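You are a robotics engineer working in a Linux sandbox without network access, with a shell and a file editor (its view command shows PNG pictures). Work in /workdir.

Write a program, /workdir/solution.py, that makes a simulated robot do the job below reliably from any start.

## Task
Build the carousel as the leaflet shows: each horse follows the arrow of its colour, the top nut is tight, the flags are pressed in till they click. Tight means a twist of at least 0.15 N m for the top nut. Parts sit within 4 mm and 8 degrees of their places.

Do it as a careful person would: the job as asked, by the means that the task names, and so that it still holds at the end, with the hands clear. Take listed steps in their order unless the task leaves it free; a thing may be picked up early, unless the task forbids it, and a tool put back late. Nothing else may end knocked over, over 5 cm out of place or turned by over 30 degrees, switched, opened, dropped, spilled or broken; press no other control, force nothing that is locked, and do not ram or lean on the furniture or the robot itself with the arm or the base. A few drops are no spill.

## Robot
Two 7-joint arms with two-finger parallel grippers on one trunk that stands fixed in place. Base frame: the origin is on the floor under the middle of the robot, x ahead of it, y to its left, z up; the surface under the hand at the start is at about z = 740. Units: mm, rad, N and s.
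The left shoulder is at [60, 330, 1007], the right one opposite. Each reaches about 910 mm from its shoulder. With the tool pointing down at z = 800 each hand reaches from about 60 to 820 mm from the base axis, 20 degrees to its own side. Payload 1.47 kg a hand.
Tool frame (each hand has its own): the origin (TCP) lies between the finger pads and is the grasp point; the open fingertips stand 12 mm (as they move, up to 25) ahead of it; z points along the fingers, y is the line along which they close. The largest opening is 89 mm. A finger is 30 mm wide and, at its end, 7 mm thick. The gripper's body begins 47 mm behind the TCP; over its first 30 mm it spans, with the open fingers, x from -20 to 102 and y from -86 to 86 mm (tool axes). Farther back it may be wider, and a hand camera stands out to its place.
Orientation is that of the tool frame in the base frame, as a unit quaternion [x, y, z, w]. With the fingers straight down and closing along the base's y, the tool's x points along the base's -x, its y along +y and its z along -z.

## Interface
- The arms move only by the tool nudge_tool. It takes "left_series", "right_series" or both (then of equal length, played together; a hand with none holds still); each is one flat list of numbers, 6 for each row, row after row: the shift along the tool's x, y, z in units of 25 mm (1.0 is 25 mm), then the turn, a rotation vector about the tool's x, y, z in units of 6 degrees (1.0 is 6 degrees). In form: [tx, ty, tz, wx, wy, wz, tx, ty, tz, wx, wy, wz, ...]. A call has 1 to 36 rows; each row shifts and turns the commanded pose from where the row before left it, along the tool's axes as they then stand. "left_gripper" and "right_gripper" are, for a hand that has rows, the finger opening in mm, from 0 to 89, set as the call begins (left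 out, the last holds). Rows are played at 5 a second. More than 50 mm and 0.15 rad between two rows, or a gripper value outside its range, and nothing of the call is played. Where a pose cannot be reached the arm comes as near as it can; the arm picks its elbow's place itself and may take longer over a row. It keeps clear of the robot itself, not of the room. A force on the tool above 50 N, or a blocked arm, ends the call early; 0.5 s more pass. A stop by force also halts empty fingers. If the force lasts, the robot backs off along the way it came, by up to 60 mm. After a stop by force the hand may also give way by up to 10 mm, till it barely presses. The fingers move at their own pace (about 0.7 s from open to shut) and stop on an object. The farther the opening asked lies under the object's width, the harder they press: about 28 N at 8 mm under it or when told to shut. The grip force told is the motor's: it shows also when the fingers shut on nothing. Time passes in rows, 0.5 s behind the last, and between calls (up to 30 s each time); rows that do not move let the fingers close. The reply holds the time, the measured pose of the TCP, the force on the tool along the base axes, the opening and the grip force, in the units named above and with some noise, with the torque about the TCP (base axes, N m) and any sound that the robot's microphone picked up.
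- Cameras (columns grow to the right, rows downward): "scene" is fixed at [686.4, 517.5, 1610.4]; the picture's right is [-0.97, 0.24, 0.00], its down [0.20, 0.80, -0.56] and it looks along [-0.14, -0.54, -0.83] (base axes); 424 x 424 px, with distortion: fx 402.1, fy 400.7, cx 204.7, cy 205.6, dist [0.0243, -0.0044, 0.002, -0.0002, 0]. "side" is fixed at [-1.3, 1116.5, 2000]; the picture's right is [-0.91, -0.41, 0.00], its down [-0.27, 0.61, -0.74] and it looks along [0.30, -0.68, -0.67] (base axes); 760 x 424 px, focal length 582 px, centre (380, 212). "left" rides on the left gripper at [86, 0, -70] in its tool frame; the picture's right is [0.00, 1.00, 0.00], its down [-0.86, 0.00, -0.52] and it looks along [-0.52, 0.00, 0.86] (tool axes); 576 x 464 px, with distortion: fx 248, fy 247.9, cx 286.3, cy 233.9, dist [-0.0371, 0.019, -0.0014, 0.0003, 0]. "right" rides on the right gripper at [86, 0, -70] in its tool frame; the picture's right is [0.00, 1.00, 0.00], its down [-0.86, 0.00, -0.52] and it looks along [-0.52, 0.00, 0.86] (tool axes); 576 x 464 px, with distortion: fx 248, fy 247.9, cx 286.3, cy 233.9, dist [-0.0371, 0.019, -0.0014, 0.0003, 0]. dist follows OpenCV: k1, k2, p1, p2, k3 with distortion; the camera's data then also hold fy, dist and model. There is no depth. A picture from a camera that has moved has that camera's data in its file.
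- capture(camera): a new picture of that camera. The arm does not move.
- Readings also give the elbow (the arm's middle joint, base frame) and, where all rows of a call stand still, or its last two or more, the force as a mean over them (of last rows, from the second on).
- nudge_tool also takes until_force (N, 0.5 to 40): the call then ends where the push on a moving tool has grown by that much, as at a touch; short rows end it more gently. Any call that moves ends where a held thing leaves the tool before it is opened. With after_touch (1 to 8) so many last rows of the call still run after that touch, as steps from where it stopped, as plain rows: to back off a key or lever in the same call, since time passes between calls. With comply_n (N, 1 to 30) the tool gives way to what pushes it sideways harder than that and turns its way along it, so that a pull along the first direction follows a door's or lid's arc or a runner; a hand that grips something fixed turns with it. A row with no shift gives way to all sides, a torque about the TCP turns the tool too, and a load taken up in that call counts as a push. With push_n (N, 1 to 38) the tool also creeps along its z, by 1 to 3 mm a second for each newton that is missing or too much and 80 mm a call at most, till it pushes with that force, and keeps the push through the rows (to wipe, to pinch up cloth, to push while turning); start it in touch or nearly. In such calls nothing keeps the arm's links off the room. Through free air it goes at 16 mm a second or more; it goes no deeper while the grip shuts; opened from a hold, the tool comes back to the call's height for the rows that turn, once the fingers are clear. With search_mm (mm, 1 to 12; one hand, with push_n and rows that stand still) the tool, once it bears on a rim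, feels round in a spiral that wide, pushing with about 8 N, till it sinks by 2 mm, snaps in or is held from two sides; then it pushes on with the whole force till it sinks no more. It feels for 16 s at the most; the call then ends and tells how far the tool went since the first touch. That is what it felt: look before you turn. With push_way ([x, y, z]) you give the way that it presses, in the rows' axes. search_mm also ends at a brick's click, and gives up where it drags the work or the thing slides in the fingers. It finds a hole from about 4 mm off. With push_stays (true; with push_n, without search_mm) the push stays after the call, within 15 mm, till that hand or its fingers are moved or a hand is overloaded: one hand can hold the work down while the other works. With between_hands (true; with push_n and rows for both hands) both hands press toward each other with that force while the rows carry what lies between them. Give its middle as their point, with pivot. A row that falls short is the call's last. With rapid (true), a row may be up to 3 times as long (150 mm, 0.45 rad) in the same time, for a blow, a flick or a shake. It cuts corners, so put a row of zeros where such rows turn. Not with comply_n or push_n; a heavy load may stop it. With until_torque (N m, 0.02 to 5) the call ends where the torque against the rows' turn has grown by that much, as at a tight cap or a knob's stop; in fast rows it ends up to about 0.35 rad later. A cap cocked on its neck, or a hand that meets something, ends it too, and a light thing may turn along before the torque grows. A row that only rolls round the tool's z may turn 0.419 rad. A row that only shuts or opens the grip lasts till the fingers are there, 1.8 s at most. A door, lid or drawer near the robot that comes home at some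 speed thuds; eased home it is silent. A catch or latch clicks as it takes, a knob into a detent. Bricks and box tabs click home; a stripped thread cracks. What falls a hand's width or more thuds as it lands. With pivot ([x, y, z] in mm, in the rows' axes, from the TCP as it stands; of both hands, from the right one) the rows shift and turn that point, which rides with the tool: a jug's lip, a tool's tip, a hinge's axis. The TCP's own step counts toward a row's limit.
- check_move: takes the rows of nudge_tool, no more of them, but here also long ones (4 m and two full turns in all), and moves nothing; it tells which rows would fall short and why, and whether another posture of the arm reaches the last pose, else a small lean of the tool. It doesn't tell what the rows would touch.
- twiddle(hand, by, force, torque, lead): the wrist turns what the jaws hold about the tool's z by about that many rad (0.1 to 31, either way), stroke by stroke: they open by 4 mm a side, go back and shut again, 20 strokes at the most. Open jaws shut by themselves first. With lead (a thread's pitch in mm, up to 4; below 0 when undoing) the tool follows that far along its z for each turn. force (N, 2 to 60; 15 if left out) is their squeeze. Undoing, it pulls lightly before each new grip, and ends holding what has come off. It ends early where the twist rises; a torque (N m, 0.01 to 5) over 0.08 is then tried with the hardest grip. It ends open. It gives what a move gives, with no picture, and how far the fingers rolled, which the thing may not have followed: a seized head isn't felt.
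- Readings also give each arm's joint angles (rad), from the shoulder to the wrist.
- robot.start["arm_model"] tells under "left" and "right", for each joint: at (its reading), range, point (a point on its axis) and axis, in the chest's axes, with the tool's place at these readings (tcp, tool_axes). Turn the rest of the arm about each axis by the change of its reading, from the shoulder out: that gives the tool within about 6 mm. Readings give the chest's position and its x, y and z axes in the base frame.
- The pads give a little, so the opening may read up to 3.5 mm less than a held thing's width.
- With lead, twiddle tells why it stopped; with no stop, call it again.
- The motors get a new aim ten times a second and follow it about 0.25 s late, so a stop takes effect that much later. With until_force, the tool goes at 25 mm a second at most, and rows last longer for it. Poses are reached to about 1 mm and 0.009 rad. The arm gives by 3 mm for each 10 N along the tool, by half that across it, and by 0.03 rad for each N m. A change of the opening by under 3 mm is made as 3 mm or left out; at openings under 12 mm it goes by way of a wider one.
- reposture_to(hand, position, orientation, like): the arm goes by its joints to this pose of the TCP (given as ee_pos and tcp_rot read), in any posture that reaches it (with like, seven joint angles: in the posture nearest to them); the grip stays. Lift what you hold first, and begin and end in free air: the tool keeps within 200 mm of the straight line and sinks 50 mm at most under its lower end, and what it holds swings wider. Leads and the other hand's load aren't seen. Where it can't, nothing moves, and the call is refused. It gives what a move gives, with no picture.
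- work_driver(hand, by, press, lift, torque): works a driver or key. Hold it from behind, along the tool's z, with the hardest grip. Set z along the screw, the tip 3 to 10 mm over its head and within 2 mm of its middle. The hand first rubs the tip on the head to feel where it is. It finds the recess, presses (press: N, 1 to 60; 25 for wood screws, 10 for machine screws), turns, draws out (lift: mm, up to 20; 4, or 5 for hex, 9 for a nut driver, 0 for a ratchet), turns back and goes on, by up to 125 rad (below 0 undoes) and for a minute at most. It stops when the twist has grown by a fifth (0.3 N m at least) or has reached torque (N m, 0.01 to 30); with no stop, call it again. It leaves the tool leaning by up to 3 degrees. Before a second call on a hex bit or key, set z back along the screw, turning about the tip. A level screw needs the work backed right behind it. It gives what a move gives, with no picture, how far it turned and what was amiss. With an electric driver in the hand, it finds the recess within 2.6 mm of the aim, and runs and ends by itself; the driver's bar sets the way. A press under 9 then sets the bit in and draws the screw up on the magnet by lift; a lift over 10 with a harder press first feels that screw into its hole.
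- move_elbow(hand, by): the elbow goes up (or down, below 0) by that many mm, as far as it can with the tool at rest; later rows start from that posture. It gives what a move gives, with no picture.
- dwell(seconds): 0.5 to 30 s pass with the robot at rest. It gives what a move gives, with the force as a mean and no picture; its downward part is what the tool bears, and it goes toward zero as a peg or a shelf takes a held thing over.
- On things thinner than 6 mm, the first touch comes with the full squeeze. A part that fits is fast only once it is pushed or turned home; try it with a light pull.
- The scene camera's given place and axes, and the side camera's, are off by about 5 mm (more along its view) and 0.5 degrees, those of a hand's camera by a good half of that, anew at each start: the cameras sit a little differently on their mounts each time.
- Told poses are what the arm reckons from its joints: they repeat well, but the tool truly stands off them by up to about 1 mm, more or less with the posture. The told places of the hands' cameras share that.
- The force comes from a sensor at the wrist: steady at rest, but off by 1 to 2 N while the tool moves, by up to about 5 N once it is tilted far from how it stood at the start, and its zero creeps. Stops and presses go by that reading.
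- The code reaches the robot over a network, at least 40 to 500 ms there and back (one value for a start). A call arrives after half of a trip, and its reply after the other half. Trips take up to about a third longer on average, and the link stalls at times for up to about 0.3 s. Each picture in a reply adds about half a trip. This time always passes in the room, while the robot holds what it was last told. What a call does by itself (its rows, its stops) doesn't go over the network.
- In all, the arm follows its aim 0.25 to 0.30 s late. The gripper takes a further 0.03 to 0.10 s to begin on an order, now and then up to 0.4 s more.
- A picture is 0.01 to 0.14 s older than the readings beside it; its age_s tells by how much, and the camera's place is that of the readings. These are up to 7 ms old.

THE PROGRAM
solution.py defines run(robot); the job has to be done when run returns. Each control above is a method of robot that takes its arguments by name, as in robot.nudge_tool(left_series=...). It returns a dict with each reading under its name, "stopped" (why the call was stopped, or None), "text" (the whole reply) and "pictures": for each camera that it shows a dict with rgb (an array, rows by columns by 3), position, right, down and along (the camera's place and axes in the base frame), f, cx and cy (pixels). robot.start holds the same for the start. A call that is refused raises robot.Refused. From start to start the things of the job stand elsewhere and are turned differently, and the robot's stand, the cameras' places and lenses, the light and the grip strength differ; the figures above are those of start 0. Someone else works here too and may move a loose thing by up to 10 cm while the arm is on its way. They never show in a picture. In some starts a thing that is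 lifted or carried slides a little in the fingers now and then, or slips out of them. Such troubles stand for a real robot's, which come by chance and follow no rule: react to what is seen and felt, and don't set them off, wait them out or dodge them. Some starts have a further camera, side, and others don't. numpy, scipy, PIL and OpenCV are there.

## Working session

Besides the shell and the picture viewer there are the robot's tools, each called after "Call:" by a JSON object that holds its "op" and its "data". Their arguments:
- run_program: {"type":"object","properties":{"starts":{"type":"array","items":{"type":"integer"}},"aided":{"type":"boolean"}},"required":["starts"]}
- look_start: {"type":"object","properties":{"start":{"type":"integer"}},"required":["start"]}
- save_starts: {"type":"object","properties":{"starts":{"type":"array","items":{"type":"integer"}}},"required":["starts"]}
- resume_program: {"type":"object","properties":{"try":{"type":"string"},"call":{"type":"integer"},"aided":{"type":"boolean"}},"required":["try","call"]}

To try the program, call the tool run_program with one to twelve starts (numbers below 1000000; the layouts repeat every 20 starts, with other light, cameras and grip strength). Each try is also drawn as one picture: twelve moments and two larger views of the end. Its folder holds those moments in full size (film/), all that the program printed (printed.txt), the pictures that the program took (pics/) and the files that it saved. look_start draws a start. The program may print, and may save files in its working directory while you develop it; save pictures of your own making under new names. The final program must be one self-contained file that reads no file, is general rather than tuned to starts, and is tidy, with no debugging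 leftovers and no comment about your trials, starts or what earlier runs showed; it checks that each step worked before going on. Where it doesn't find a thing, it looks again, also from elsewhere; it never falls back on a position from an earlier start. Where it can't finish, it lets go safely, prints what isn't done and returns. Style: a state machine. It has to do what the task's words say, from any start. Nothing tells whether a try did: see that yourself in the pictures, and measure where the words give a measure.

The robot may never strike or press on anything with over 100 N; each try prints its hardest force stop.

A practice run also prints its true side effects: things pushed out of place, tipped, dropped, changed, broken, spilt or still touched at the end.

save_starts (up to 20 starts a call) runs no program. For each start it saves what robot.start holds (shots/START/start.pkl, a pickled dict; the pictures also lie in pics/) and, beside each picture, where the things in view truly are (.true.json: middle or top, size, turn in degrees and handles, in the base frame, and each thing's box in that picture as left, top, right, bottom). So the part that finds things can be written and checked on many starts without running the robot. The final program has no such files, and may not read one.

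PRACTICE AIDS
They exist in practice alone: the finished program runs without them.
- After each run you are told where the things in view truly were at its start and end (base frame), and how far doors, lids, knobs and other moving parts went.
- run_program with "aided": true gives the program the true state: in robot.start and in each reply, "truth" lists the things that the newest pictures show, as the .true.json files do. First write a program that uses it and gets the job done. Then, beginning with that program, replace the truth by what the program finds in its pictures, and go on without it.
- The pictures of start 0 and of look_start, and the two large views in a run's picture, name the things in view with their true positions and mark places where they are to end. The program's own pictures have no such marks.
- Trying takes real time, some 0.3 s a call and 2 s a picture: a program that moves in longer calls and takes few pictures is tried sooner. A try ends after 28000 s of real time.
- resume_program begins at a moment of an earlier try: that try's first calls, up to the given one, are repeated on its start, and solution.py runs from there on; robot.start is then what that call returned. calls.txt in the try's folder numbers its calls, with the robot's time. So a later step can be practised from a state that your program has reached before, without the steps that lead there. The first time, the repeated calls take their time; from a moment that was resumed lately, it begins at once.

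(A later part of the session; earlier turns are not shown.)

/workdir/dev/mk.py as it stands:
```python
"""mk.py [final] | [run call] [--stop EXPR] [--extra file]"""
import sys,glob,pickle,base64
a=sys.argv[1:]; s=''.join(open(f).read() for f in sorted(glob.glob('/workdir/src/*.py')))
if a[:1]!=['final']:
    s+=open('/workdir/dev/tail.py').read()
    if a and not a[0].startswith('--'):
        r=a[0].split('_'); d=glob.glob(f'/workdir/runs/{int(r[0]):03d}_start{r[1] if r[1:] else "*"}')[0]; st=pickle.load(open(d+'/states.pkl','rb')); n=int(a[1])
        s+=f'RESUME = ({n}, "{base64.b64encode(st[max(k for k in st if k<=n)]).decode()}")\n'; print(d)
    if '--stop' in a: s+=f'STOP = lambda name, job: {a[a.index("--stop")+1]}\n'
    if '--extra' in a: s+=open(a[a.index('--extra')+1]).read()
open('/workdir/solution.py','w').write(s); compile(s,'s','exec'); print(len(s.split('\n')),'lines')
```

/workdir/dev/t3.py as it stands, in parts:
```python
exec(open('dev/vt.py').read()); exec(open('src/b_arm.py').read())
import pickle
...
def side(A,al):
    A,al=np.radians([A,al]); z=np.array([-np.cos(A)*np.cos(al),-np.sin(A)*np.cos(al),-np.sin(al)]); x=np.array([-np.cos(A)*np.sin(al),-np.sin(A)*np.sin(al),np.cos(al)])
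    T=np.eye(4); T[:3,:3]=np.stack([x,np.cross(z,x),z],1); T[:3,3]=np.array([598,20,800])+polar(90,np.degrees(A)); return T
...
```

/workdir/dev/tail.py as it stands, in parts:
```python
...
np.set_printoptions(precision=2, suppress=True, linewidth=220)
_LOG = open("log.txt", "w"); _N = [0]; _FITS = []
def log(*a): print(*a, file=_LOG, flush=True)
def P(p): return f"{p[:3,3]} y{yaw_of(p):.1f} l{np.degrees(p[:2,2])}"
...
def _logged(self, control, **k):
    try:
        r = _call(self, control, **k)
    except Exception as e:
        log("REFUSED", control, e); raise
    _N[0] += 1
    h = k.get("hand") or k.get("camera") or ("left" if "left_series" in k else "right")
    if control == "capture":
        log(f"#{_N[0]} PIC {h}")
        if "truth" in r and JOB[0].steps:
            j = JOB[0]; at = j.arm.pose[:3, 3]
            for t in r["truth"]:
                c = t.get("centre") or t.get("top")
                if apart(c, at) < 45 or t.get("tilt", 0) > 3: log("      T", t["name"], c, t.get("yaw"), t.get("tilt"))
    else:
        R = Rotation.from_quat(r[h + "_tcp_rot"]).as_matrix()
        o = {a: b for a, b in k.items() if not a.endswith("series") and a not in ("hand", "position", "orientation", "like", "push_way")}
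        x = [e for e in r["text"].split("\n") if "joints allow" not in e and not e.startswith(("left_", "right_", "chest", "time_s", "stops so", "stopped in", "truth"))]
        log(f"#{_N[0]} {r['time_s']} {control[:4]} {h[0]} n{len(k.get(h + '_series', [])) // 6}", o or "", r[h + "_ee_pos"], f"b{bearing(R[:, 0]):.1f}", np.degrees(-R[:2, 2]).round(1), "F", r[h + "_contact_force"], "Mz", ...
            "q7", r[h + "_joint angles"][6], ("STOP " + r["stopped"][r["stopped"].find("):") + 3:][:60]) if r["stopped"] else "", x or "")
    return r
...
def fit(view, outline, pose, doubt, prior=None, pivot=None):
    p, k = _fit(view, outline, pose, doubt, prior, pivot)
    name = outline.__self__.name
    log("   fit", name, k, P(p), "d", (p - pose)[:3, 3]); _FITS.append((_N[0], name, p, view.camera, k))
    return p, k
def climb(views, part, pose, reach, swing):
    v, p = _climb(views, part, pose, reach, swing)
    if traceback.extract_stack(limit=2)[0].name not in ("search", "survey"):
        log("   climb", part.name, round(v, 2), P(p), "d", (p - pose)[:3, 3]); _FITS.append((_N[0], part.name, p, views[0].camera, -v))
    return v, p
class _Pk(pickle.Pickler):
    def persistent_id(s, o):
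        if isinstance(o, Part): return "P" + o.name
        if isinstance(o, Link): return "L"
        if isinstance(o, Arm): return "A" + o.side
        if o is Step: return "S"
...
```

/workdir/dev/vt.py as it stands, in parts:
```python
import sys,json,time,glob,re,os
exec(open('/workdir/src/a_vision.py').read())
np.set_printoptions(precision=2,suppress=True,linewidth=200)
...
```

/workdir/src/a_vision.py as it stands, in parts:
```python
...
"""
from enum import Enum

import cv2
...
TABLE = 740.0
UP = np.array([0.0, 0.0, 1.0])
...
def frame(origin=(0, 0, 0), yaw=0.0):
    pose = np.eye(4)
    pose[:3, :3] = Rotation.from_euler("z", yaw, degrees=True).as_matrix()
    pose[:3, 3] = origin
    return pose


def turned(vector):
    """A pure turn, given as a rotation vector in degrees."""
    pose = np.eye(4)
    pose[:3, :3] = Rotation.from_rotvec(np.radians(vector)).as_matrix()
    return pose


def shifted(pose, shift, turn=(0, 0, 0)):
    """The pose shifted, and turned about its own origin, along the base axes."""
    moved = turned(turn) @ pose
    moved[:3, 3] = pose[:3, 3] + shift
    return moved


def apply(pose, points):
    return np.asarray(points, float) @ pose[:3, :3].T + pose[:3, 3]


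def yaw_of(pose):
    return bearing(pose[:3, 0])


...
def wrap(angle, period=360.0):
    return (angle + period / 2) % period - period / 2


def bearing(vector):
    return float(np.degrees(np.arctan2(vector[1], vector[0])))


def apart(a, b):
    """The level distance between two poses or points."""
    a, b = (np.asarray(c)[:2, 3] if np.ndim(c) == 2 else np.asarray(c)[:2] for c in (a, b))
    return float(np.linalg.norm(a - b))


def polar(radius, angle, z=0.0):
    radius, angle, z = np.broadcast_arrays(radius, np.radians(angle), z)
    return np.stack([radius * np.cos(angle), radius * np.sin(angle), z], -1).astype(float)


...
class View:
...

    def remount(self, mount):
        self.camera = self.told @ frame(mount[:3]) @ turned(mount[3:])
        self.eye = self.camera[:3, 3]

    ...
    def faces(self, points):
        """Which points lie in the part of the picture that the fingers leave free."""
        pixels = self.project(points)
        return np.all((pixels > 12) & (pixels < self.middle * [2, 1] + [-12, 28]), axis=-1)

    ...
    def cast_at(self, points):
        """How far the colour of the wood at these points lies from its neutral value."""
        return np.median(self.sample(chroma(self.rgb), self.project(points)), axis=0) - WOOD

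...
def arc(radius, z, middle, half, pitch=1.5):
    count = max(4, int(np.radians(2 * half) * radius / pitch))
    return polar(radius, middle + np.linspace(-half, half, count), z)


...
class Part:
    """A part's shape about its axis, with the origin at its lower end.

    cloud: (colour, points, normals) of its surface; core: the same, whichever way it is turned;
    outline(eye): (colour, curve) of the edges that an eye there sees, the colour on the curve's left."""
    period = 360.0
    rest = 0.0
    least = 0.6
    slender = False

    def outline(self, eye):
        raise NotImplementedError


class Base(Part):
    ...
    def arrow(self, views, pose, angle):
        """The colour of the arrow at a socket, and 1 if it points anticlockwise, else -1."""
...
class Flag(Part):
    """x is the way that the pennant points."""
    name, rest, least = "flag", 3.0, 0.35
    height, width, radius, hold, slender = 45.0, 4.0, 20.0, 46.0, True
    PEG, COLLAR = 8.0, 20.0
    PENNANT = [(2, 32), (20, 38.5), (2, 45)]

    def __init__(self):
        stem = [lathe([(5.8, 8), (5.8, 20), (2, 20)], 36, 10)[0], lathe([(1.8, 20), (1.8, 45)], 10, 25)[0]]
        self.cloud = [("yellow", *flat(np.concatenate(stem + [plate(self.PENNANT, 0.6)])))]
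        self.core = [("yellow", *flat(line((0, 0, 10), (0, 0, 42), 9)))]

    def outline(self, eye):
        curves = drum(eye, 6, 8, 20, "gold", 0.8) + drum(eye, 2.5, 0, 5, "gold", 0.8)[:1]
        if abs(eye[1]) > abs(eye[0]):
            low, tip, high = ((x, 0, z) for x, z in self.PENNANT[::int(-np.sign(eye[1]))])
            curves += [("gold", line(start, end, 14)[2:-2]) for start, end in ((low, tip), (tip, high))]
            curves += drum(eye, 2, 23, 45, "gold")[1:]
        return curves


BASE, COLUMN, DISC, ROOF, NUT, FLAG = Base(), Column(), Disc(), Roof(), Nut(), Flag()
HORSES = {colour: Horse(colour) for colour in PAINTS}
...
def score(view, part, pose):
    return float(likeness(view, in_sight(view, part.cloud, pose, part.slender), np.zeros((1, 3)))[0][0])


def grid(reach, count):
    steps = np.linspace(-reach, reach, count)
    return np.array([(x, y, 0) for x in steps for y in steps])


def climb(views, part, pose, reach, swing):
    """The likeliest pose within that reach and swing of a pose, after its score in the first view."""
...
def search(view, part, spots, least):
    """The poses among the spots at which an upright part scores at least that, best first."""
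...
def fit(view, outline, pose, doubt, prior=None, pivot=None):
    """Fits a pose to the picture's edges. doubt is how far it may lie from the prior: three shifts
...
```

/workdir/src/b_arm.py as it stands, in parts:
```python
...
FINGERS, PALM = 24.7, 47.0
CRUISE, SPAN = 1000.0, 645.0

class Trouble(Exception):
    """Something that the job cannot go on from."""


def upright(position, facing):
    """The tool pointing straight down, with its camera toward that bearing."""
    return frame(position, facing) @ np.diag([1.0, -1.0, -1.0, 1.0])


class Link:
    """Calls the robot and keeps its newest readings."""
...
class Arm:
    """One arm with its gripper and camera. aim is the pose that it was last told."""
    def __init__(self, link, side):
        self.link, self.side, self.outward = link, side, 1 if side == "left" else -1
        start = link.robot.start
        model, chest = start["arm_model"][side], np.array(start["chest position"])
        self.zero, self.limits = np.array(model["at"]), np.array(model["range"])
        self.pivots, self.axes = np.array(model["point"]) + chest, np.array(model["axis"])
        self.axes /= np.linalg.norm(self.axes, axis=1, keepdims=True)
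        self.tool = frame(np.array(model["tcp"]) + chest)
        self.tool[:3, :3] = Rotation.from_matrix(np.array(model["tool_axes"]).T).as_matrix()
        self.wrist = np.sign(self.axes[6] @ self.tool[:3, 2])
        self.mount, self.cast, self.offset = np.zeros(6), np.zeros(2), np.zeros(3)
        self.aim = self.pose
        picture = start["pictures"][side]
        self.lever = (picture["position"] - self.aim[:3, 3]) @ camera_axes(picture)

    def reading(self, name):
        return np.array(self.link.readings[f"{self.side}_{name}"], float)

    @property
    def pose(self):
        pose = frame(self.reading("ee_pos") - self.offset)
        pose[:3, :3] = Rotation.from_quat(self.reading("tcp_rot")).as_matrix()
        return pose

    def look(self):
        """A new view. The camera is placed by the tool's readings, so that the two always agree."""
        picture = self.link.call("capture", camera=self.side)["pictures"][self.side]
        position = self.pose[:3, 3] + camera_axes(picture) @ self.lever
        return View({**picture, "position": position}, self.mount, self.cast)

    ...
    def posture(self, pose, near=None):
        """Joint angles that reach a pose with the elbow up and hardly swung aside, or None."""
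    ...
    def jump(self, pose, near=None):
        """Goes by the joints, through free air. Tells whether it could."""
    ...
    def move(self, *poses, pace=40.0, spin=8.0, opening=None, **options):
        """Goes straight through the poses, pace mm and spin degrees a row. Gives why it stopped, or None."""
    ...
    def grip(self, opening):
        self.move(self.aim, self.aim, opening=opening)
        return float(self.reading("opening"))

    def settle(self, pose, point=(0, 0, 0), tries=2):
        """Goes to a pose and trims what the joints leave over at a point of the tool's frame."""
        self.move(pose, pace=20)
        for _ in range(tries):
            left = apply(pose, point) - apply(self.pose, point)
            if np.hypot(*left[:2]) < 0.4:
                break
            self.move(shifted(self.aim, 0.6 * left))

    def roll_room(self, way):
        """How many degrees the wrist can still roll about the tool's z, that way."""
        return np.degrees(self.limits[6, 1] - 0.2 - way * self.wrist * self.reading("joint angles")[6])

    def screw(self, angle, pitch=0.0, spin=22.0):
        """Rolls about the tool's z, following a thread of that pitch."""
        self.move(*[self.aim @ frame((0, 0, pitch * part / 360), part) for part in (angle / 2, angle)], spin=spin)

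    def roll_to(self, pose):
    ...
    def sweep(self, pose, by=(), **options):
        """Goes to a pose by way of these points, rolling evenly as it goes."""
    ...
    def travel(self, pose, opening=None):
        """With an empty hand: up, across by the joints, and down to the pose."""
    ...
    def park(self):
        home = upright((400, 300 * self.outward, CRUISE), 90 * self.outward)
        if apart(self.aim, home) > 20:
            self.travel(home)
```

```bash
cd /workdir && python3 - <<'EOF'
import re
p='src/b_arm.py'; s=open(p).read()
s=s.replace('''class Trouble(Exception):
    """Something that the job cannot go on from."""
''','''class Trouble(Exception):
    """Something that the job cannot go on from."""


class Slipped(Exception):
    """The part has left the fingers."""
''')
s=s.replace('''            self.aim = self.pose
        return stopped

    def lift(''','''            self.aim = self.pose
        if stopped and "left the tool" in stopped:
            raise Slipped
        return stopped

    def press(self, force, rows=5, **options):
        """Pushes with that force where the tool stands. Gives the reply's text."""
        self.move(*[self.aim] * rows, push_n=force, **options)
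        self.aim = self.pose
        return self.link.readings["text"]

    def lift(''')
s=s.replace('''    def screw(self, angle, pitch=0.0, spin=22.0):
        """Rolls about the tool's z, following a thread of that pitch."""
        self.move(*[self.aim @ frame((0, 0, pitch * part / 360), part) for part in (angle / 2, angle)], spin=spin)
''','''    def screw(self, angle, sink=0.0, spin=22.0, **options):
        """Rolls about the tool's z and goes along it by sink. Gives why it stopped, or None."""
        shares = np.linspace(0, 1, int(abs(angle) / spin) + 2)[1:]
        return self.move(*[self.aim @ frame((0, 0, sink * s), angle * s) for s in shares], spin=spin, **options)
''')
s=s.replace('''        self.move(pose, pace=20)
        for _ in range(tries):
            left = apply(pose, point) - apply(self.pose, point)
            if np.hypot(*left[:2]) < 0.4:
                break
            self.move(shifted(self.aim, 0.6 * left))
''','''        for _ in range(2):
            left = apply(pose, point) - apply(self.pose, point)
            if np.hypot(*left[:2]) < 0.4:
                break
            self.move(shifted(self.aim, left * [0.6, 0.6, 0]))
''').replace('''    def settle(self, pose, point=(0, 0, 0), tries=2):
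        """Goes to a pose and trims what the joints leave over at a point of the tool's frame."""''','''    def trim(self, pose, point):
        """Takes out the level error that the joints leave at a point of the tool's frame."""''')
open(p,'w').write(s)
EOF
cat > src/c_job.py <<'EOF'


# ---------------------------------------------------------------- the job

State = Enum("State", "CALIBRATE NEXT SURVEY APPROACH GRASP CARRY AIM INSERT TIGHTEN RELEASE CHECK RECOVER FINISH")

TOUCH = 3.5
SNUG, FIRM = 0.18, 0.25
PITCH = 1.25


class Step:
    """A part and its seat on the base.

    mouth is the height at which it first meets its mate, gap the height over that from which it is
    aimed, and facing the camera's bearing against the part's x (None if any will do)."""

    def __init__(self, part, seat, mouth=BASE.ROD, gap=12.0, facing=None):
        self.part, self.seat, self.mouth, self.gap, self.facing = part, seat, mouth, gap, facing
        self.on_rod = facing is None
        self.tries = Counter()

    def count(self, action, limit):
        """Counts a try at an action, and gives up beyond the limit."""
        self.tries[action] += 1
        if self.tries[action] > limit:
            raise Trouble(f"cannot {action} the {self.part.name}")
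        return self.tries[action]


def leaflet(arrows):
    """The steps in the leaflet's order, for these arrows by their angle on the base."""
    ring = (240, 300, 0, 60, 120, 180)
    steps = [Step(COLUMN, frame())]
    for angle in ring:
        colour, way = arrows[angle]
        seat = frame(polar(BASE.RING, angle, -BASE.SOCKET), angle + 90 * way)
        steps.append(Step(HORSES[colour], seat, mouth=0.0, gap=33.0, facing=-90 * way))
    canopy = COLUMN.height + DISC.THICK
    steps += [Step(DISC, frame(COLUMN.height * UP)), Step(ROOF, frame(canopy * UP)),
              Step(NUT, frame((canopy + ROOF.height) * UP))]
    for angle in ring:
        seat = frame(polar(DISC.RING, angle, canopy - FLAG.PEG), -90)
        steps.append(Step(FLAG, seat, mouth=canopy, gap=14.0, facing=180))
    return steps


def spots(centre, reach, z, pitch):
    """Level grid points about a centre, listed block by block."""
    points = grid(reach, int(2 * reach / pitch) + 1) + np.r_[centre[:2], z]
    return points[np.argsort(points[:, :2] // 36 @ [100, 1], kind="stable")]


def sightings(view, part, z, pitch=3.0):
    """Where a view shows a part standing at that height, best first."""
    ahead = view.eye + view.camera[:3, 2] * [120, 120, 0]
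    points = spots(ahead, 260, z, pitch)
    points = points[view.faces(points + 0.5 * part.height * UP)]
    return search(view, part, points, part.least) if len(points) else []


class Job:
    """base is the carousel's pose, marker the part by which it is seen, loose the parts still to fit.
    taken is how the part lay in the tool's frame when it was gripped, and grip how it lies now."""

    def __init__(self, robot):
        self.link = Link(robot)
        self.arms = [Arm(self.link, side) for side in ("right", "left")]
        self.arm = self.arms[0]
        self.base, self.marker = None, (BASE, frame())
        self.steps, self.loose = None, {}
        self.found = self.taken = self.grip = None

    def run(self, state=State.CALIBRATE):
        try:
            while state is not State.FINISH:
                try:
                    state = getattr(self, state.name.lower())()
                except Slipped:
                    state = State.RECOVER
        except (Trouble, self.link.robot.Refused) as trouble:
            print("Stopped:", trouble)
            self.let_go()
        for arm in self.arms:
            arm.park()
        undone = ["the whole carousel"] if self.steps is None else [step.part.name for step in self.steps]
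        print("Not done: " + ", ".join(undone) if undone else "The carousel is built.")

    # ------------------------------------------------------------ what the states share

    @property
    def step(self):
        return self.steps[0]

    @property
    def board(self):
        return self.base[2, 3] - BASE.HEIGHT

    @property
    def held(self):
        return self.arm.pose @ self.grip

    @property
    def height(self):
        """How far the lower end of the part in hand is over the platform."""
        return (self.held - self.base)[2, 3]

    def use(self, arm):
        for other in self.arms:
            if other is not arm:
                other.park()
        self.arm = arm

    def lookouts(self, attempt):
        """Poses from which the arm in use sees its half of the table; others at each attempt."""
        facing = (180, 240, 120, 0)[attempt % 4]
        for ahead, aside in ((520, 240), (650, 170)):
            middle = np.array([ahead, aside * self.arm.outward, 960])
            yield upright(middle + polar(25, facing), facing)

    def seat(self):
        """Where the part in hand belongs, in the nearest of the turns that are all the same."""
        seat = self.base @ self.step.seat
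        off = yaw_of(self.held) - yaw_of(seat)
        period = self.step.part.period
        return seat @ frame(yaw=off - wrap(off, period) if period else off)

    def tool_for(self, height):
        """The tool's pose that holds the part over its seat, its end at that height over the platform."""
        return shifted(self.seat(), (height - self.step.seat[2, 3]) * UP) @ np.linalg.inv(self.grip)

    def check_hold(self):
        if self.arm.reading("opening") < 2:
            raise Slipped

    def locate(self, view, wide=True):
        """Measures the carousel's pose anew. Tells whether the view allowed it."""
        part, seat = self.marker
        expected = self.base @ seat
        doubt = (3, 3, 0, 0, 0, 2)
        pose, agreeing = fit(view, part.outline, expected, doubt)
        guesses = [climb([view], part, expected, 12, 15)[1]] + [shifted(expected, shift) for shift in grid(3, 2)]
        if wide and agreeing < 60:
            far = search(view, part, spots(expected[:3, 3], 130, expected[2, 3], 5), part.least)
            guesses += [guess for _, guess in far[:1]]
        for guess in guesses:
            other, count = fit(view, part.outline, guess, doubt)
            if count > 1.1 * agreeing + 5:
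                pose, agreeing = other, count
        if agreeing < 35:
            return False
        turn = wrap(yaw_of(pose) - yaw_of(expected), part.period)
        self.base = frame(pose[:3, 3], yaw_of(expected) + turn) @ np.linalg.inv(seat)
        return True

    def measure_grip(self, view):
        """Measures how the part lies in the fingers, where it may have slid or swung."""
        part, tool = self.step.part, self.arm.pose
        pinch = tool @ frame((0, 0, FINGERS - 12))
        best = 10
        for slide in range(0, 24, 4):
            for swing in (0, -3, 3, -6, 6) if part.slender else (0,):
                guess = pinch @ turned((0, swing, 0)) @ frame((0, 0, slide + 12 - FINGERS)) @ self.taken
                doubt = (1, 1, 1.5 if slide else 0.3, 0.7, 0.7, 0.5 if part.slender else 3 * bool(part.period))
                pose, agreeing = fit(view, part.outline, guess, doubt, pivot=pinch[:3, 3])
                worth = agreeing * (0.88 if slide else 1) * (0.85 if swing else 1)
                if worth > best:
                    best, self.grip = worth, np.linalg.inv(tool) @ pose

    def sight(self, view, near, swing=180):
        """The pose of the step's part at or about a place, or None."""
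        part = self.step.part
        value, pose = climb([view], part, near, 10, swing)
        if value < part.least:
            others = search(view, part, spots(near[:3, 3], 120, near[2, 3], 3), part.least)
            others = [other for _, other in others if apart(other, self.base) > BASE.RADIUS]
            if not others:
                return None
            pose = others[0]
        doubt = (1, 1, 0, 0, 0, 5 * bool(swing)) if part.slender else (2, 2, 0.5, 0, 0, 5 * bool(part.period))
        return fit(view, part.outline, pose, doubt)[0]

    def tool_at(self, pose):
        """The tool's pose for taking the step's part where it stands."""
        part = self.step.part
        if self.step.on_rod:
            facing = -90 * self.arm.outward
            if part is COLUMN:
                facing += wrap(yaw_of(pose) + 7.5 - facing, 15)
        else:
            facing = yaw_of(pose) + self.step.facing
        return upright(apply(pose, (part.lead, 0, part.hold)), facing)

    def hover_at(self, pose):
        """The tool's pose for sighting the step's part; a flag is seen from its broad side."""
        part = self.step.part
        hover = shifted(self.tool_at(pose), (part.height + FINGERS - part.hold + 18) * UP)
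        if part is FLAG:
            ahead = bearing(pose[:3, 3] - self.arm.pivots[0])
            hover = upright(hover[:3, 3], ahead + wrap(yaw_of(pose) + 90 - ahead, 180))
        return hover

    def detour(self, start, end):
        """Points that lead round the carousel's rod instead of over it."""
        axis = self.base[:3, 3]
        radius, begin = max(apart(end, axis), BASE.RING), bearing(start - axis)
        turn = wrap(bearing(end - axis) - begin)
        free = np.degrees(np.arccos(min(1, radius / apart(start, axis))))
        return [np.r_[(axis + polar(radius, begin + np.sign(turn) * angle))[:2], end[2]]
                for angle in np.arange(free, abs(turn), 25)]

    def let_go(self):
        """Sets a part that is still in hand down where it came from, and clears the fingers."""
        arm = self.arm
        if self.grip is not None and arm.reading("opening") > 2:
            home = self.found @ np.linalg.inv(self.grip)
            arm.move(arm.above(arm.aim))
            arm.sweep(arm.above(home))
            arm.move(shifted(home, 60 * UP))
            arm.move(home, pace=5, until_force=TOUCH)
        arm.grip(min(89, arm.reading("opening") + 12))

    # ------------------------------------------------------------ the states

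    def calibrate(self):
        """Each camera circles the base, to find its own seat, the base and the arrows."""
        for _ in range(3):
            self.base = None
            views = [self.circle(arm) for arm in self.arms]
            if all(views):
                break
        else:
            raise Trouble("the views of the base do not agree")
        pose = self.base
        arrows = {angle: BASE.arrow(views[-1], pose, angle) for angle in range(0, 360, 60)}
        front = min((angle for angle in arrows if arrows[angle][0] == "pink"),
                    key=lambda angle: abs(wrap(yaw_of(pose) + angle)), default=0)
        self.base = pose @ frame(yaw=front)
        self.steps = leaflet({angle: arrows[(angle + front) % 360] for angle in arrows})
        return State.NEXT

    def circle(self, arm):
        """Takes four views of the base and fits the arm's camera to them. Gives them if they agree."""
        self.use(arm)
        rough = self.find_base() if self.base is None else self.base
        arm.aim, arm.offset = shifted(arm.aim, arm.offset), np.zeros(3)
        views, poses = [], []
        for quarter, tilt in enumerate((15, -10, 0, -10)):
            facing = 180 + 90 * quarter * arm.outward
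            place = np.r_[rough[:2, 3], 975] + polar(20 + 2 * tilt, facing) + polar(25, facing - 90) - (8, 0, 0)
            arm.travel(upright(place, facing) @ turned((0, -tilt, 0)))
            view = arm.look()
            value, pose = climb([view], BASE, rough, 15, 15)
            if value < BASE.least:
                return None
            if not views:
                arm.cast = view.cast_at(apply(pose, arc(66, 0, 0, 175, 10)))
            views.append(view)
            poses.append(fit(view, BASE.outline, pose, (5, 5, 5, 0, 0, 3))[0])
        mount, pose, error = calibrate(views, poses)
        if self.base is None:
            self.base = pose
        offset = (pose - self.base)[:3, 3]
        if error > 0.4 or np.linalg.norm(offset) > 6:
            return None
        arm.mount, arm.offset, arm.aim = mount, offset, shifted(arm.aim, -offset)
        for view in views:
            view.remount(mount, -offset)
        return views

    def find_base(self):
        for attempt in range(3):
            middle = upright((540, 60 * self.arm.outward, 985), 180)
            for pose in ([] if attempt else [middle]) + list(self.lookouts(attempt)):
                self.arm.travel(pose)
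                seen = sightings(self.arm.look(), BASE, TABLE + 28, 6)
                if seen:
                    return seen[0][1]
        raise Trouble("the base is not to be seen")

    def next(self):
        if not self.steps:
            return State.FINISH
        return State.APPROACH if self.loose.get(self.step.part) else State.SURVEY

    def survey(self):
        """Looks the table over for the parts that are still to be fitted."""
        attempt = self.step.count("find", 4) - 1
        views = []
        for arm in sorted(self.arms, key=lambda arm: arm is not self.arm):
            self.use(arm)
            for pose in self.lookouts(attempt):
                arm.travel(pose)
                views.append(arm.look())
        wanted = [step.part for step in self.steps]
        taken, self.loose = [(BASE.RADIUS, self.base)], {}
        for part in (DISC, ROOF, COLUMN, HORSES["pink"], HORSES["teal"], NUT, HORSES["white"], FLAG):
            if part not in wanted:
                continue
            rated = []
            for view in views:
                for _, pose in sightings(view, part, self.board + part.rest):
                    if all(apart(pose, other) > 12 for _, other in rated):
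                        middle = pose[:3, 3] + 0.5 * part.height * UP
                        seeing = [view] + [other for other in views if other is not view and other.faces(middle)
                                           and apart(other.eye, pose) < 260]
                        pose = climb(seeing, part, pose, 3, 180)[1]
                        rated.append((np.mean([score(other, part, pose) for other in seeing]), pose))
            self.loose[part] = []
            for value, pose in sorted(rated, key=lambda item: -item[0]):
                free = all(apart(pose, other) > radius + 0.5 * part.radius for radius, other in taken)
                if free and value > 0.8 * part.least and len(self.loose[part]) < wanted.count(part):
                    self.loose[part].append(pose)
                    taken.append((part.radius, pose))
        return State.NEXT

    def approach(self):
        """Goes over the nearest of the step's parts and sights it from close by."""
        part = self.step.part
        self.loose[part].sort(key=lambda pose: apart(pose, self.base))
        pose = self.loose[part].pop(0)
        self.use(min(self.arms, key=lambda arm: apart(pose, arm.pivots[0])))
        for _ in range(5):
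            hover = self.hover_at(pose)
            if apart(hover, self.arm.aim) > 30 or abs(wrap(yaw_of(hover) - yaw_of(self.arm.aim))) > 30:
                self.arm.travel(hover, opening=part.width + 14)
            else:
                self.arm.sweep(hover)
            pose = self.sight(self.arm.look(), pose)
            if pose is None:
                break
            better = self.hover_at(pose)
            if apart(better, hover) < 5 and abs(wrap(yaw_of(better) - yaw_of(hover))) < 15:
                self.found = pose
                return State.GRASP
        return State.NEXT

    def grasp(self):
        step, arm = self.step, self.arm
        part = step.part
        step.count("take", 8)
        level, tool = arm.aim[2, 3], self.tool_at(self.found)
        arm.sweep(shifted(tool, (level - tool[2, 3]) * UP), opening=part.width + 14)
        pose = None if arm.move(tool, pace=5, until_force=6) else self.sight(arm.look(), self.found, 0)
        if pose is not None and apart(pose, self.found) < 4:
            if apart(self.tool_at(pose), arm.pose) > 0.8:
                arm.move(shifted(tool, (pose - self.found)[:3, 3]))
            if abs(arm.grip(0) - part.width) < min(3.5, part.width - 2):
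                self.grip = np.linalg.inv(arm.pose) @ pose
                self.grip[1, 3] = 0
                if not step.on_rod:
                    self.grip[:3, :3] = upright((0, 0, 0), step.facing)[:3, :3].T
                self.taken = self.grip.copy()
                arm.lift(32, pace=8)
                return State.CARRY
            arm.grip(part.width + 14)
        arm.lift(level - arm.aim[2, 3])
        self.loose[part].append(self.found)
        return State.APPROACH

    def carry(self):
        """Brings the part over its seat, clear of all that stands on the way."""
        step, arm = self.step, self.arm
        step.count("carry", 10)
        tallest = step.seat[2, 3] + step.part.height if not step.on_rod else step.mouth
        for clearance in (15, 10) if step.part is FLAG else (30, 20, 12):
            high = self.tool_for(tallest + clearance) @ frame((-55 * step.on_rod, 0, 0))
            if arm.posture(high) is not None:
                break
        arm.lift((high - arm.aim)[2, 3])
        self.check_hold()
        if arm.sweep(high, by=[] if step.on_rod else self.detour(arm.aim[:3, 3], high[:3, 3])):
            raise Trouble(f"the {step.part.name} cannot be brought to its place")
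        before, view = self.base, arm.look()
        self.check_hold()
        if not self.locate(view):
            raise Trouble("the carousel is not to be seen")
        self.measure_grip(view)
        return State.AIM if apart(before, self.base) < 8 else State.CARRY

    def aim(self):
        """Sights the part against its seat from close over it, till a new look changes nothing."""
        step, arm = self.step, self.arm
        for _ in range(3):
            target = self.tool_for(step.mouth + step.gap)
            if target[2, 3] < arm.aim[2, 3] - 5:
                arm.move(shifted(target, (arm.aim - target)[2, 3] * UP), pace=20)
            if arm.move(target, pace=5, until_force=TOUCH):
                return State.CARRY
            before, view = self.base, arm.look()
            self.check_hold()
            self.locate(view, wide=False)
            self.measure_grip(view)
            if apart(before, self.base) > 8:
                return State.CARRY
            if np.linalg.norm((self.tool_for(step.mouth + step.gap) - arm.pose)[:3, 3] * [1, 1, 0.3]) < 1.5:
                break
        return State.INSERT

    def insert(self):
        """Lowers the part till it touches, and tells from the depth what it has met."""
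        step, arm = self.step, self.arm
        part, attempt = step.part, step.count("fit", 12)
        end = {NUT: step.mouth - 5, COLUMN: BASE.ROD + 9 - PALM - self.grip[2, 3]}.get(part, step.seat[2, 3])
        above = shifted(self.tool_for(step.mouth + 3), polar(0.9 * step.on_rod * (attempt > 1), 137 * attempt))
        if not arm.move(above, pace=5, until_force=TOUCH):
            arm.trim(above, self.grip[:3, 3])
            arm.lift(end - step.mouth - 6, pace=5 if step.on_rod else 3, until_force=TOUCH)
        self.check_hold()
        over = self.height - step.mouth
        if over > 2:
            self.taken[2, 3] = self.grip[2, 3] = self.grip[2, 3] + over
        elif part is NUT:
            if over < -3:
                return State.TIGHTEN
        elif step.on_rod:
            if over < -10:
                return State.RELEASE
        elif part is FLAG:
            heard = arm.press(26, search_mm=3)
            if "snap" in heard or (self.height < step.mouth - 3 and "snap" in arm.press(34, rows=15)):
                return State.RELEASE
        elif self.height < end + 2 or "it sank" in arm.press(10, search_mm=3) and self.height < step.mouth - 5:
            return State.RELEASE
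        arm.lift(step.mouth + step.gap - self.height, pace=10)
        return State.AIM if attempt % 4 else State.CARRY

    def pin(self, arm):
        """Presses the platform's edge to the mat with the other hand's shut fingers. Gives the way back."""
        angle = yaw_of(self.base) + 60 * round((120 * arm.outward - yaw_of(self.base)) / 60)
        sideways = upright((0, 0, 0), angle + 180) @ turned((0, 72, 0))

        def corner_at(radius, height):
            return shifted(sideways, self.base[:3, 3] + polar(radius, angle, height) - apply(sideways, (-15, 0, FINGERS)))

        way = [corner_at(190, 130), corner_at(110, 10), corner_at(70.5, 10)]
        arm.grip(6)
        if not arm.jump(way[0]) or arm.move(way[1], pace=25) or arm.move(way[2], pace=5, until_force=4):
            raise Trouble("the other hand does not get to the base")
        arm.move(corner_at(70.5, -8), pace=2, until_force=3)
        arm.press(15, rows=10, push_way=(-UP @ sideways[:3, :3]).tolist(), push_stays=True)
        return way[::-1]

    def stroke(self, angle, spin, twist):
        """Turns the nut on, then opens and rolls the wrist back. Tells whether the twist was reached."""
        arm, lowest = self.arm, (self.base @ self.step.seat)[2, 3] + NUT.hold
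        if arm.reading("grip_force") < 5:
            if abs(arm.grip(0) - NUT.width) > 3.5:
                raise Slipped
            self.grip = np.linalg.inv(arm.pose) @ frame(arm.pose[:3, 3] - NUT.hold * UP)
        angle, start = min(angle, arm.roll_room(1)), arm.aim
        roll = arm.reading("joint angles")[6]
        sink = np.clip(start[2, 3] - lowest, 0, PITCH * angle / 360)
        stopped = arm.screw(angle, sink, spin, until_torque=twist)
        sink *= np.degrees(abs(arm.reading("joint angles")[6] - roll)) / angle
        centre = arm.pose[:3, 3] + 0.25 * arm.reading("contact_force")
        centre[2] = start[2, 3] + NUT.hold - self.grip[2, 3] - sink
        arm.grip(NUT.width + 14)
        arm.screw(-arm.roll_room(-1))
        arm.move(upright(centre, yaw_of(arm.aim)))
        return bool(stopped) and "torque" in stopped

    def tighten(self):
        """Runs the nut down in long strokes, draws it up, and proves the twist with a new grip."""
        helper = next(other for other in self.arms if other is not self.arm)
        way_back, tight = self.pin(helper), False
        self.arm.aim = self.arm.pose
        try:
            for _ in range(16):
                if self.stroke(360, 20, SNUG):
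                    self.stroke(120, 6, FIRM)
                    tight = self.stroke(30, 4, SNUG)
                    if tight:
                        break
        finally:
            helper.aim = helper.pose
            helper.lift(12, pace=4)
            helper.move(*way_back[1:], pace=20)
            helper.jump(upright((400, 300 * helper.outward, CRUISE), 90 * helper.outward))
        if not tight:
            raise Trouble("the top nut does not get tight")
        return State.RELEASE

    def release(self):
        part, arm = self.step.part, self.arm
        arm.grip(part.width + 11)
        arm.lift(part.height + FINGERS - part.hold + 25 + (60 if part is COLUMN else 0), pace=15)
        self.grip = None
        return State.CHECK

    def check(self):
        """Looks whether the part sits where it belongs; if in doubt, from another side too."""
        step, arm = self.step, self.arm
        for attempt in range(3):
            if attempt:
                arm.sweep(arm.above(shifted(arm.aim, 0, 50 * arm.outward * UP)))
            view = arm.look()
            self.locate(view, wide=False)
            seat = self.base @ step.seat
            value, pose = climb([view], step.part, seat, 6, 12)
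            if value > 0.7 * step.part.least and apart(pose, seat) < 4.5:
                break
        else:
            return State.RECOVER
        self.steps.pop(0)
        if step.part is DISC:
            pose = max((fit(view, DISC.outline, guess, (1, 1, 1, 0, 0, 3)) for guess in (seat, pose)),
                       key=lambda result: result[1])[0]
            self.marker = DISC, np.linalg.inv(self.base) @ pose
            for later in self.steps:
                if later.part is FLAG:
                    later.seat = self.marker[1] @ np.linalg.inv(step.seat) @ later.seat
        return State.NEXT

    def recover(self):
        self.grip = None
        self.arm.move(self.arm.above(self.arm.aim))
        self.arm.look()
        raise Trouble(f"the {self.step.part.name} is lost")


def run(robot):
    Job(robot).run()
EOF
python3 - <<'EOF'
p='/workdir/src/a_vision.py'; s=open(p).read()
s=s.replace("from enum import Enum\n","from collections import Counter\nfrom enum import Enum\n")
s=s.replace('''    def remount(self, mount):
        self.camera = self.told @ frame(mount[:3]) @ turned(mount[3:])''','''    def remount(self, mount, shift=(0, 0, 0)):
        self.camera = frame(shift) @ self.told @ frame(mount[:3]) @ turned(mount[3:])''')
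s=s.replace('''    rest = 0.0
''','''    rest = lead = 0.0
''')
s=s.replace('''    name, rest, least = "flag", 3.0, 0.35''','''    name, rest, lead, least = "flag", 3.0, 7.0, 0.35''')
open(p,'w').write(s)
p='/workdir/dev/tail.py'; s=open(p).read()
s=s.replace('''    log("   fit", name''','''    if traceback.extract_stack(limit=2)[0].name in ("measure_grip", "locate"):
        _TRIED.append((k, name, p, view.camera)); return p, k
    log("   fit", name''')
s=s.replace('''class _Pk(''','''_TRIED = []
def _multi(fn, get):
    f = getattr(Job, fn)
    def g(self, view, **k):
        _TRIED.clear(); before = get(self); r = f(self, view, **k); p = get(self)
        ks = [t[0] for t in _TRIED]; m = min(_TRIED, key=lambda t: np.abs(t[2] - p).sum())
        extra = f"grip {self.grip[:3,3]} sw {np.degrees(self.grip[:2,2])}" if fn == "measure_grip" else r
        log("  ", fn, m[1], m[0], f"(first {ks[0]} max {max(ks)})", P(p), "d", (p - before)[:3, 3], extra); _FITS.append((_N[0], m[1], p, view.camera, m[0]))
        return r
    setattr(Job, fn, g)
_multi("measure_grip", lambda j: j.held); _multi("locate", lambda j: j.base @ j.marker[1])
class _Pk(''')
s=s.replace('''not in ("search", "survey"):''','''not in ("search", "survey", "locate"):''')
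s=s.replace('''    else:
        R = Rotation''','''            for t in r["truth"]:
                c = np.array(t.get("centre") or t.get("top")); seen = _SEEN.setdefault(t["name"], [])
                if min([np.linalg.norm(c - o) for o in seen] + [999]) > 12:
                    if _N[0] > 30 and apart(c, at) > 45 and apart(c, j.base) > 80: log("      MOVED", t["name"], c, t.get("yaw"), t.get("tilt"))
                    if c[2] < 830: seen.append(c)
    else:
        R = Rotation''')
s=s.replace("_FITS = []\n","_FITS = []; _SEEN = {}\n")
open(p,'w').write(s)
EOF
sed -n '/def _logged/,/Link.call = _logged/p' dev/tail.py; python3 dev/mk.py
```

```text
def _logged(self, control, **k):
    try:
        r = _call(self, control, **k)
    except Exception as e:
        log("REFUSED", control, e); raise
    _N[0] += 1
    h = k.get("hand") or k.get("camera") or ("left" if "left_series" in k else "right")
    if control == "capture":
        log(f"#{_N[0]} PIC {h}")
        if "truth" in r and JOB[0].steps:
            j = JOB[0]; at = j.arm.pose[:3, 3]
            for t in r["truth"]:
                c = t.get("centre") or t.get("top")
                if apart(c, at) < 45 or t.get("tilt", 0) > 3: log("      T", t["name"], c, t.get("yaw"), t.get("tilt"))
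            for t in r["truth"]:
                c = np.array(t.get("centre") or t.get("top")); seen = _SEEN.setdefault(t["name"], [])
                if min([np.linalg.norm(c - o) for o in seen] + [999]) > 12:
                    if _N[0] > 30 and apart(c, at) > 45 and apart(c, j.base) > 80: log("      MOVED", t["name"], c, t.get("yaw"), t.get("tilt"))
                    if c[2] < 830: seen.append(c)
    else:
        R = Rotation.from_quat(r[h + "_tcp_rot"]).as_matrix()
        o = {a: b for a, b in k.items() if not a.endswith("series") and a not in ("hand", "position", "orientation", "like", "push_way")}
        x = [e for e in r["text"].split("\n") if "joints allow" not in e and not e.startswith(("left_", "right_", "chest", "time_s", "stops so", "stopped in", "truth"))]
        log(f"#{_N[0]} {r['time_s']} {control[:4]} {h[0]} n{len(k.get(h + '_series', [])) // 6}", o or "", r[h + "_ee_pos"], f"b{bearing(R[:, 0]):.1f}", np.degrees(-R[:2, 2]).round(1), "F", r[h + "_contact_force"], "Mz", r[h + "_moment"][2], "op", r[h + "_opening"],
            "q7", r[h + "_joint angles"][6], ("STOP " + r["stopped"][r["stopped"].find("):") + 3:][:60]) if r["stopped"] else "", x or "")
    return r
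Link.call = _logged
1406 lines
```

```bash
cd /workdir && python3 - <<'EOF'
p='/workdir/src/c_job.py'; s=open(p).read()
s=s.replace('''            target = self.tool_for(step.mouth + step.gap)
            if target[2, 3] < arm.aim[2, 3] - 5:
                arm.move(shifted(target, (arm.aim - target)[2, 3] * UP), pace=20)
            if arm.move(target, pace=5, until_force=TOUCH):
''','''            if arm.move(self.tool_for(step.mouth + step.gap), pace=5, until_force=TOUCH):
''')
a=s.index('    def insert(self):'); b=s.index('    def pin(self')
s=s[:a]+'''    def insert(self):
        """Lowers the part till it touches. Further tries spiral outward from the aim."""
        step, arm = self.step, self.arm
        part, attempt = step.part, step.count("fit", 12)
        end = {NUT: step.mouth - 5, COLUMN: BASE.ROD + 9 - PALM - self.grip[2, 3]}.get(part, step.seat[2, 3])
        above = shifted(self.tool_for(step.mouth + 3), polar(0.6 * np.sqrt(attempt - 1), 137.5 * attempt))
        if not arm.move(above, pace=5, until_force=TOUCH):
            arm.trim(above, self.grip[:3, 3])
            arm.lift(end - step.mouth - 6, pace=5 if step.on_rod else 3, until_force=TOUCH)
        self.check_hold()
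        early = self.height - step.mouth
        if early > 2:
            self.taken[2, 3] = self.grip[2, 3] = self.grip[2, 3] + early
        elif self.gone_home():
            return State.TIGHTEN if part is NUT else State.RELEASE
        arm.lift(step.mouth + step.gap - self.height, pace=10)
        return State.AIM if attempt % 4 else State.CARRY

    def gone_home(self):
        """Tells whether the part has entered its mate. A peg on the rim feels for the hole first."""
        step, arm, touched = self.step, self.arm, self.height
        if step.on_rod:
            return touched < step.mouth - (3 if step.part is NUT else 10)
        if step.part is not FLAG:
            return touched < step.seat[2, 3] + 2 or "it sank" in arm.press(10, search_mm=3) and self.height < -5
        told = arm.press(26, search_mm=3)
        if "it sank" in told and "snap" not in told:
            return "snap" in arm.press(34, rows=15) or self.height < touched - 6
        return "snap" in told

'''+s[b:]
open(p,'w').write(s)
EOF
python3 dev/mk.py && python3 -m pyflakes solution.py 2>/dev/null | head; nproc; free -g | head -2
```

```text
1405 lines
2
               total        used        free      shared  buff/cache   available
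Mem:               3           0           3           0           0           3
```

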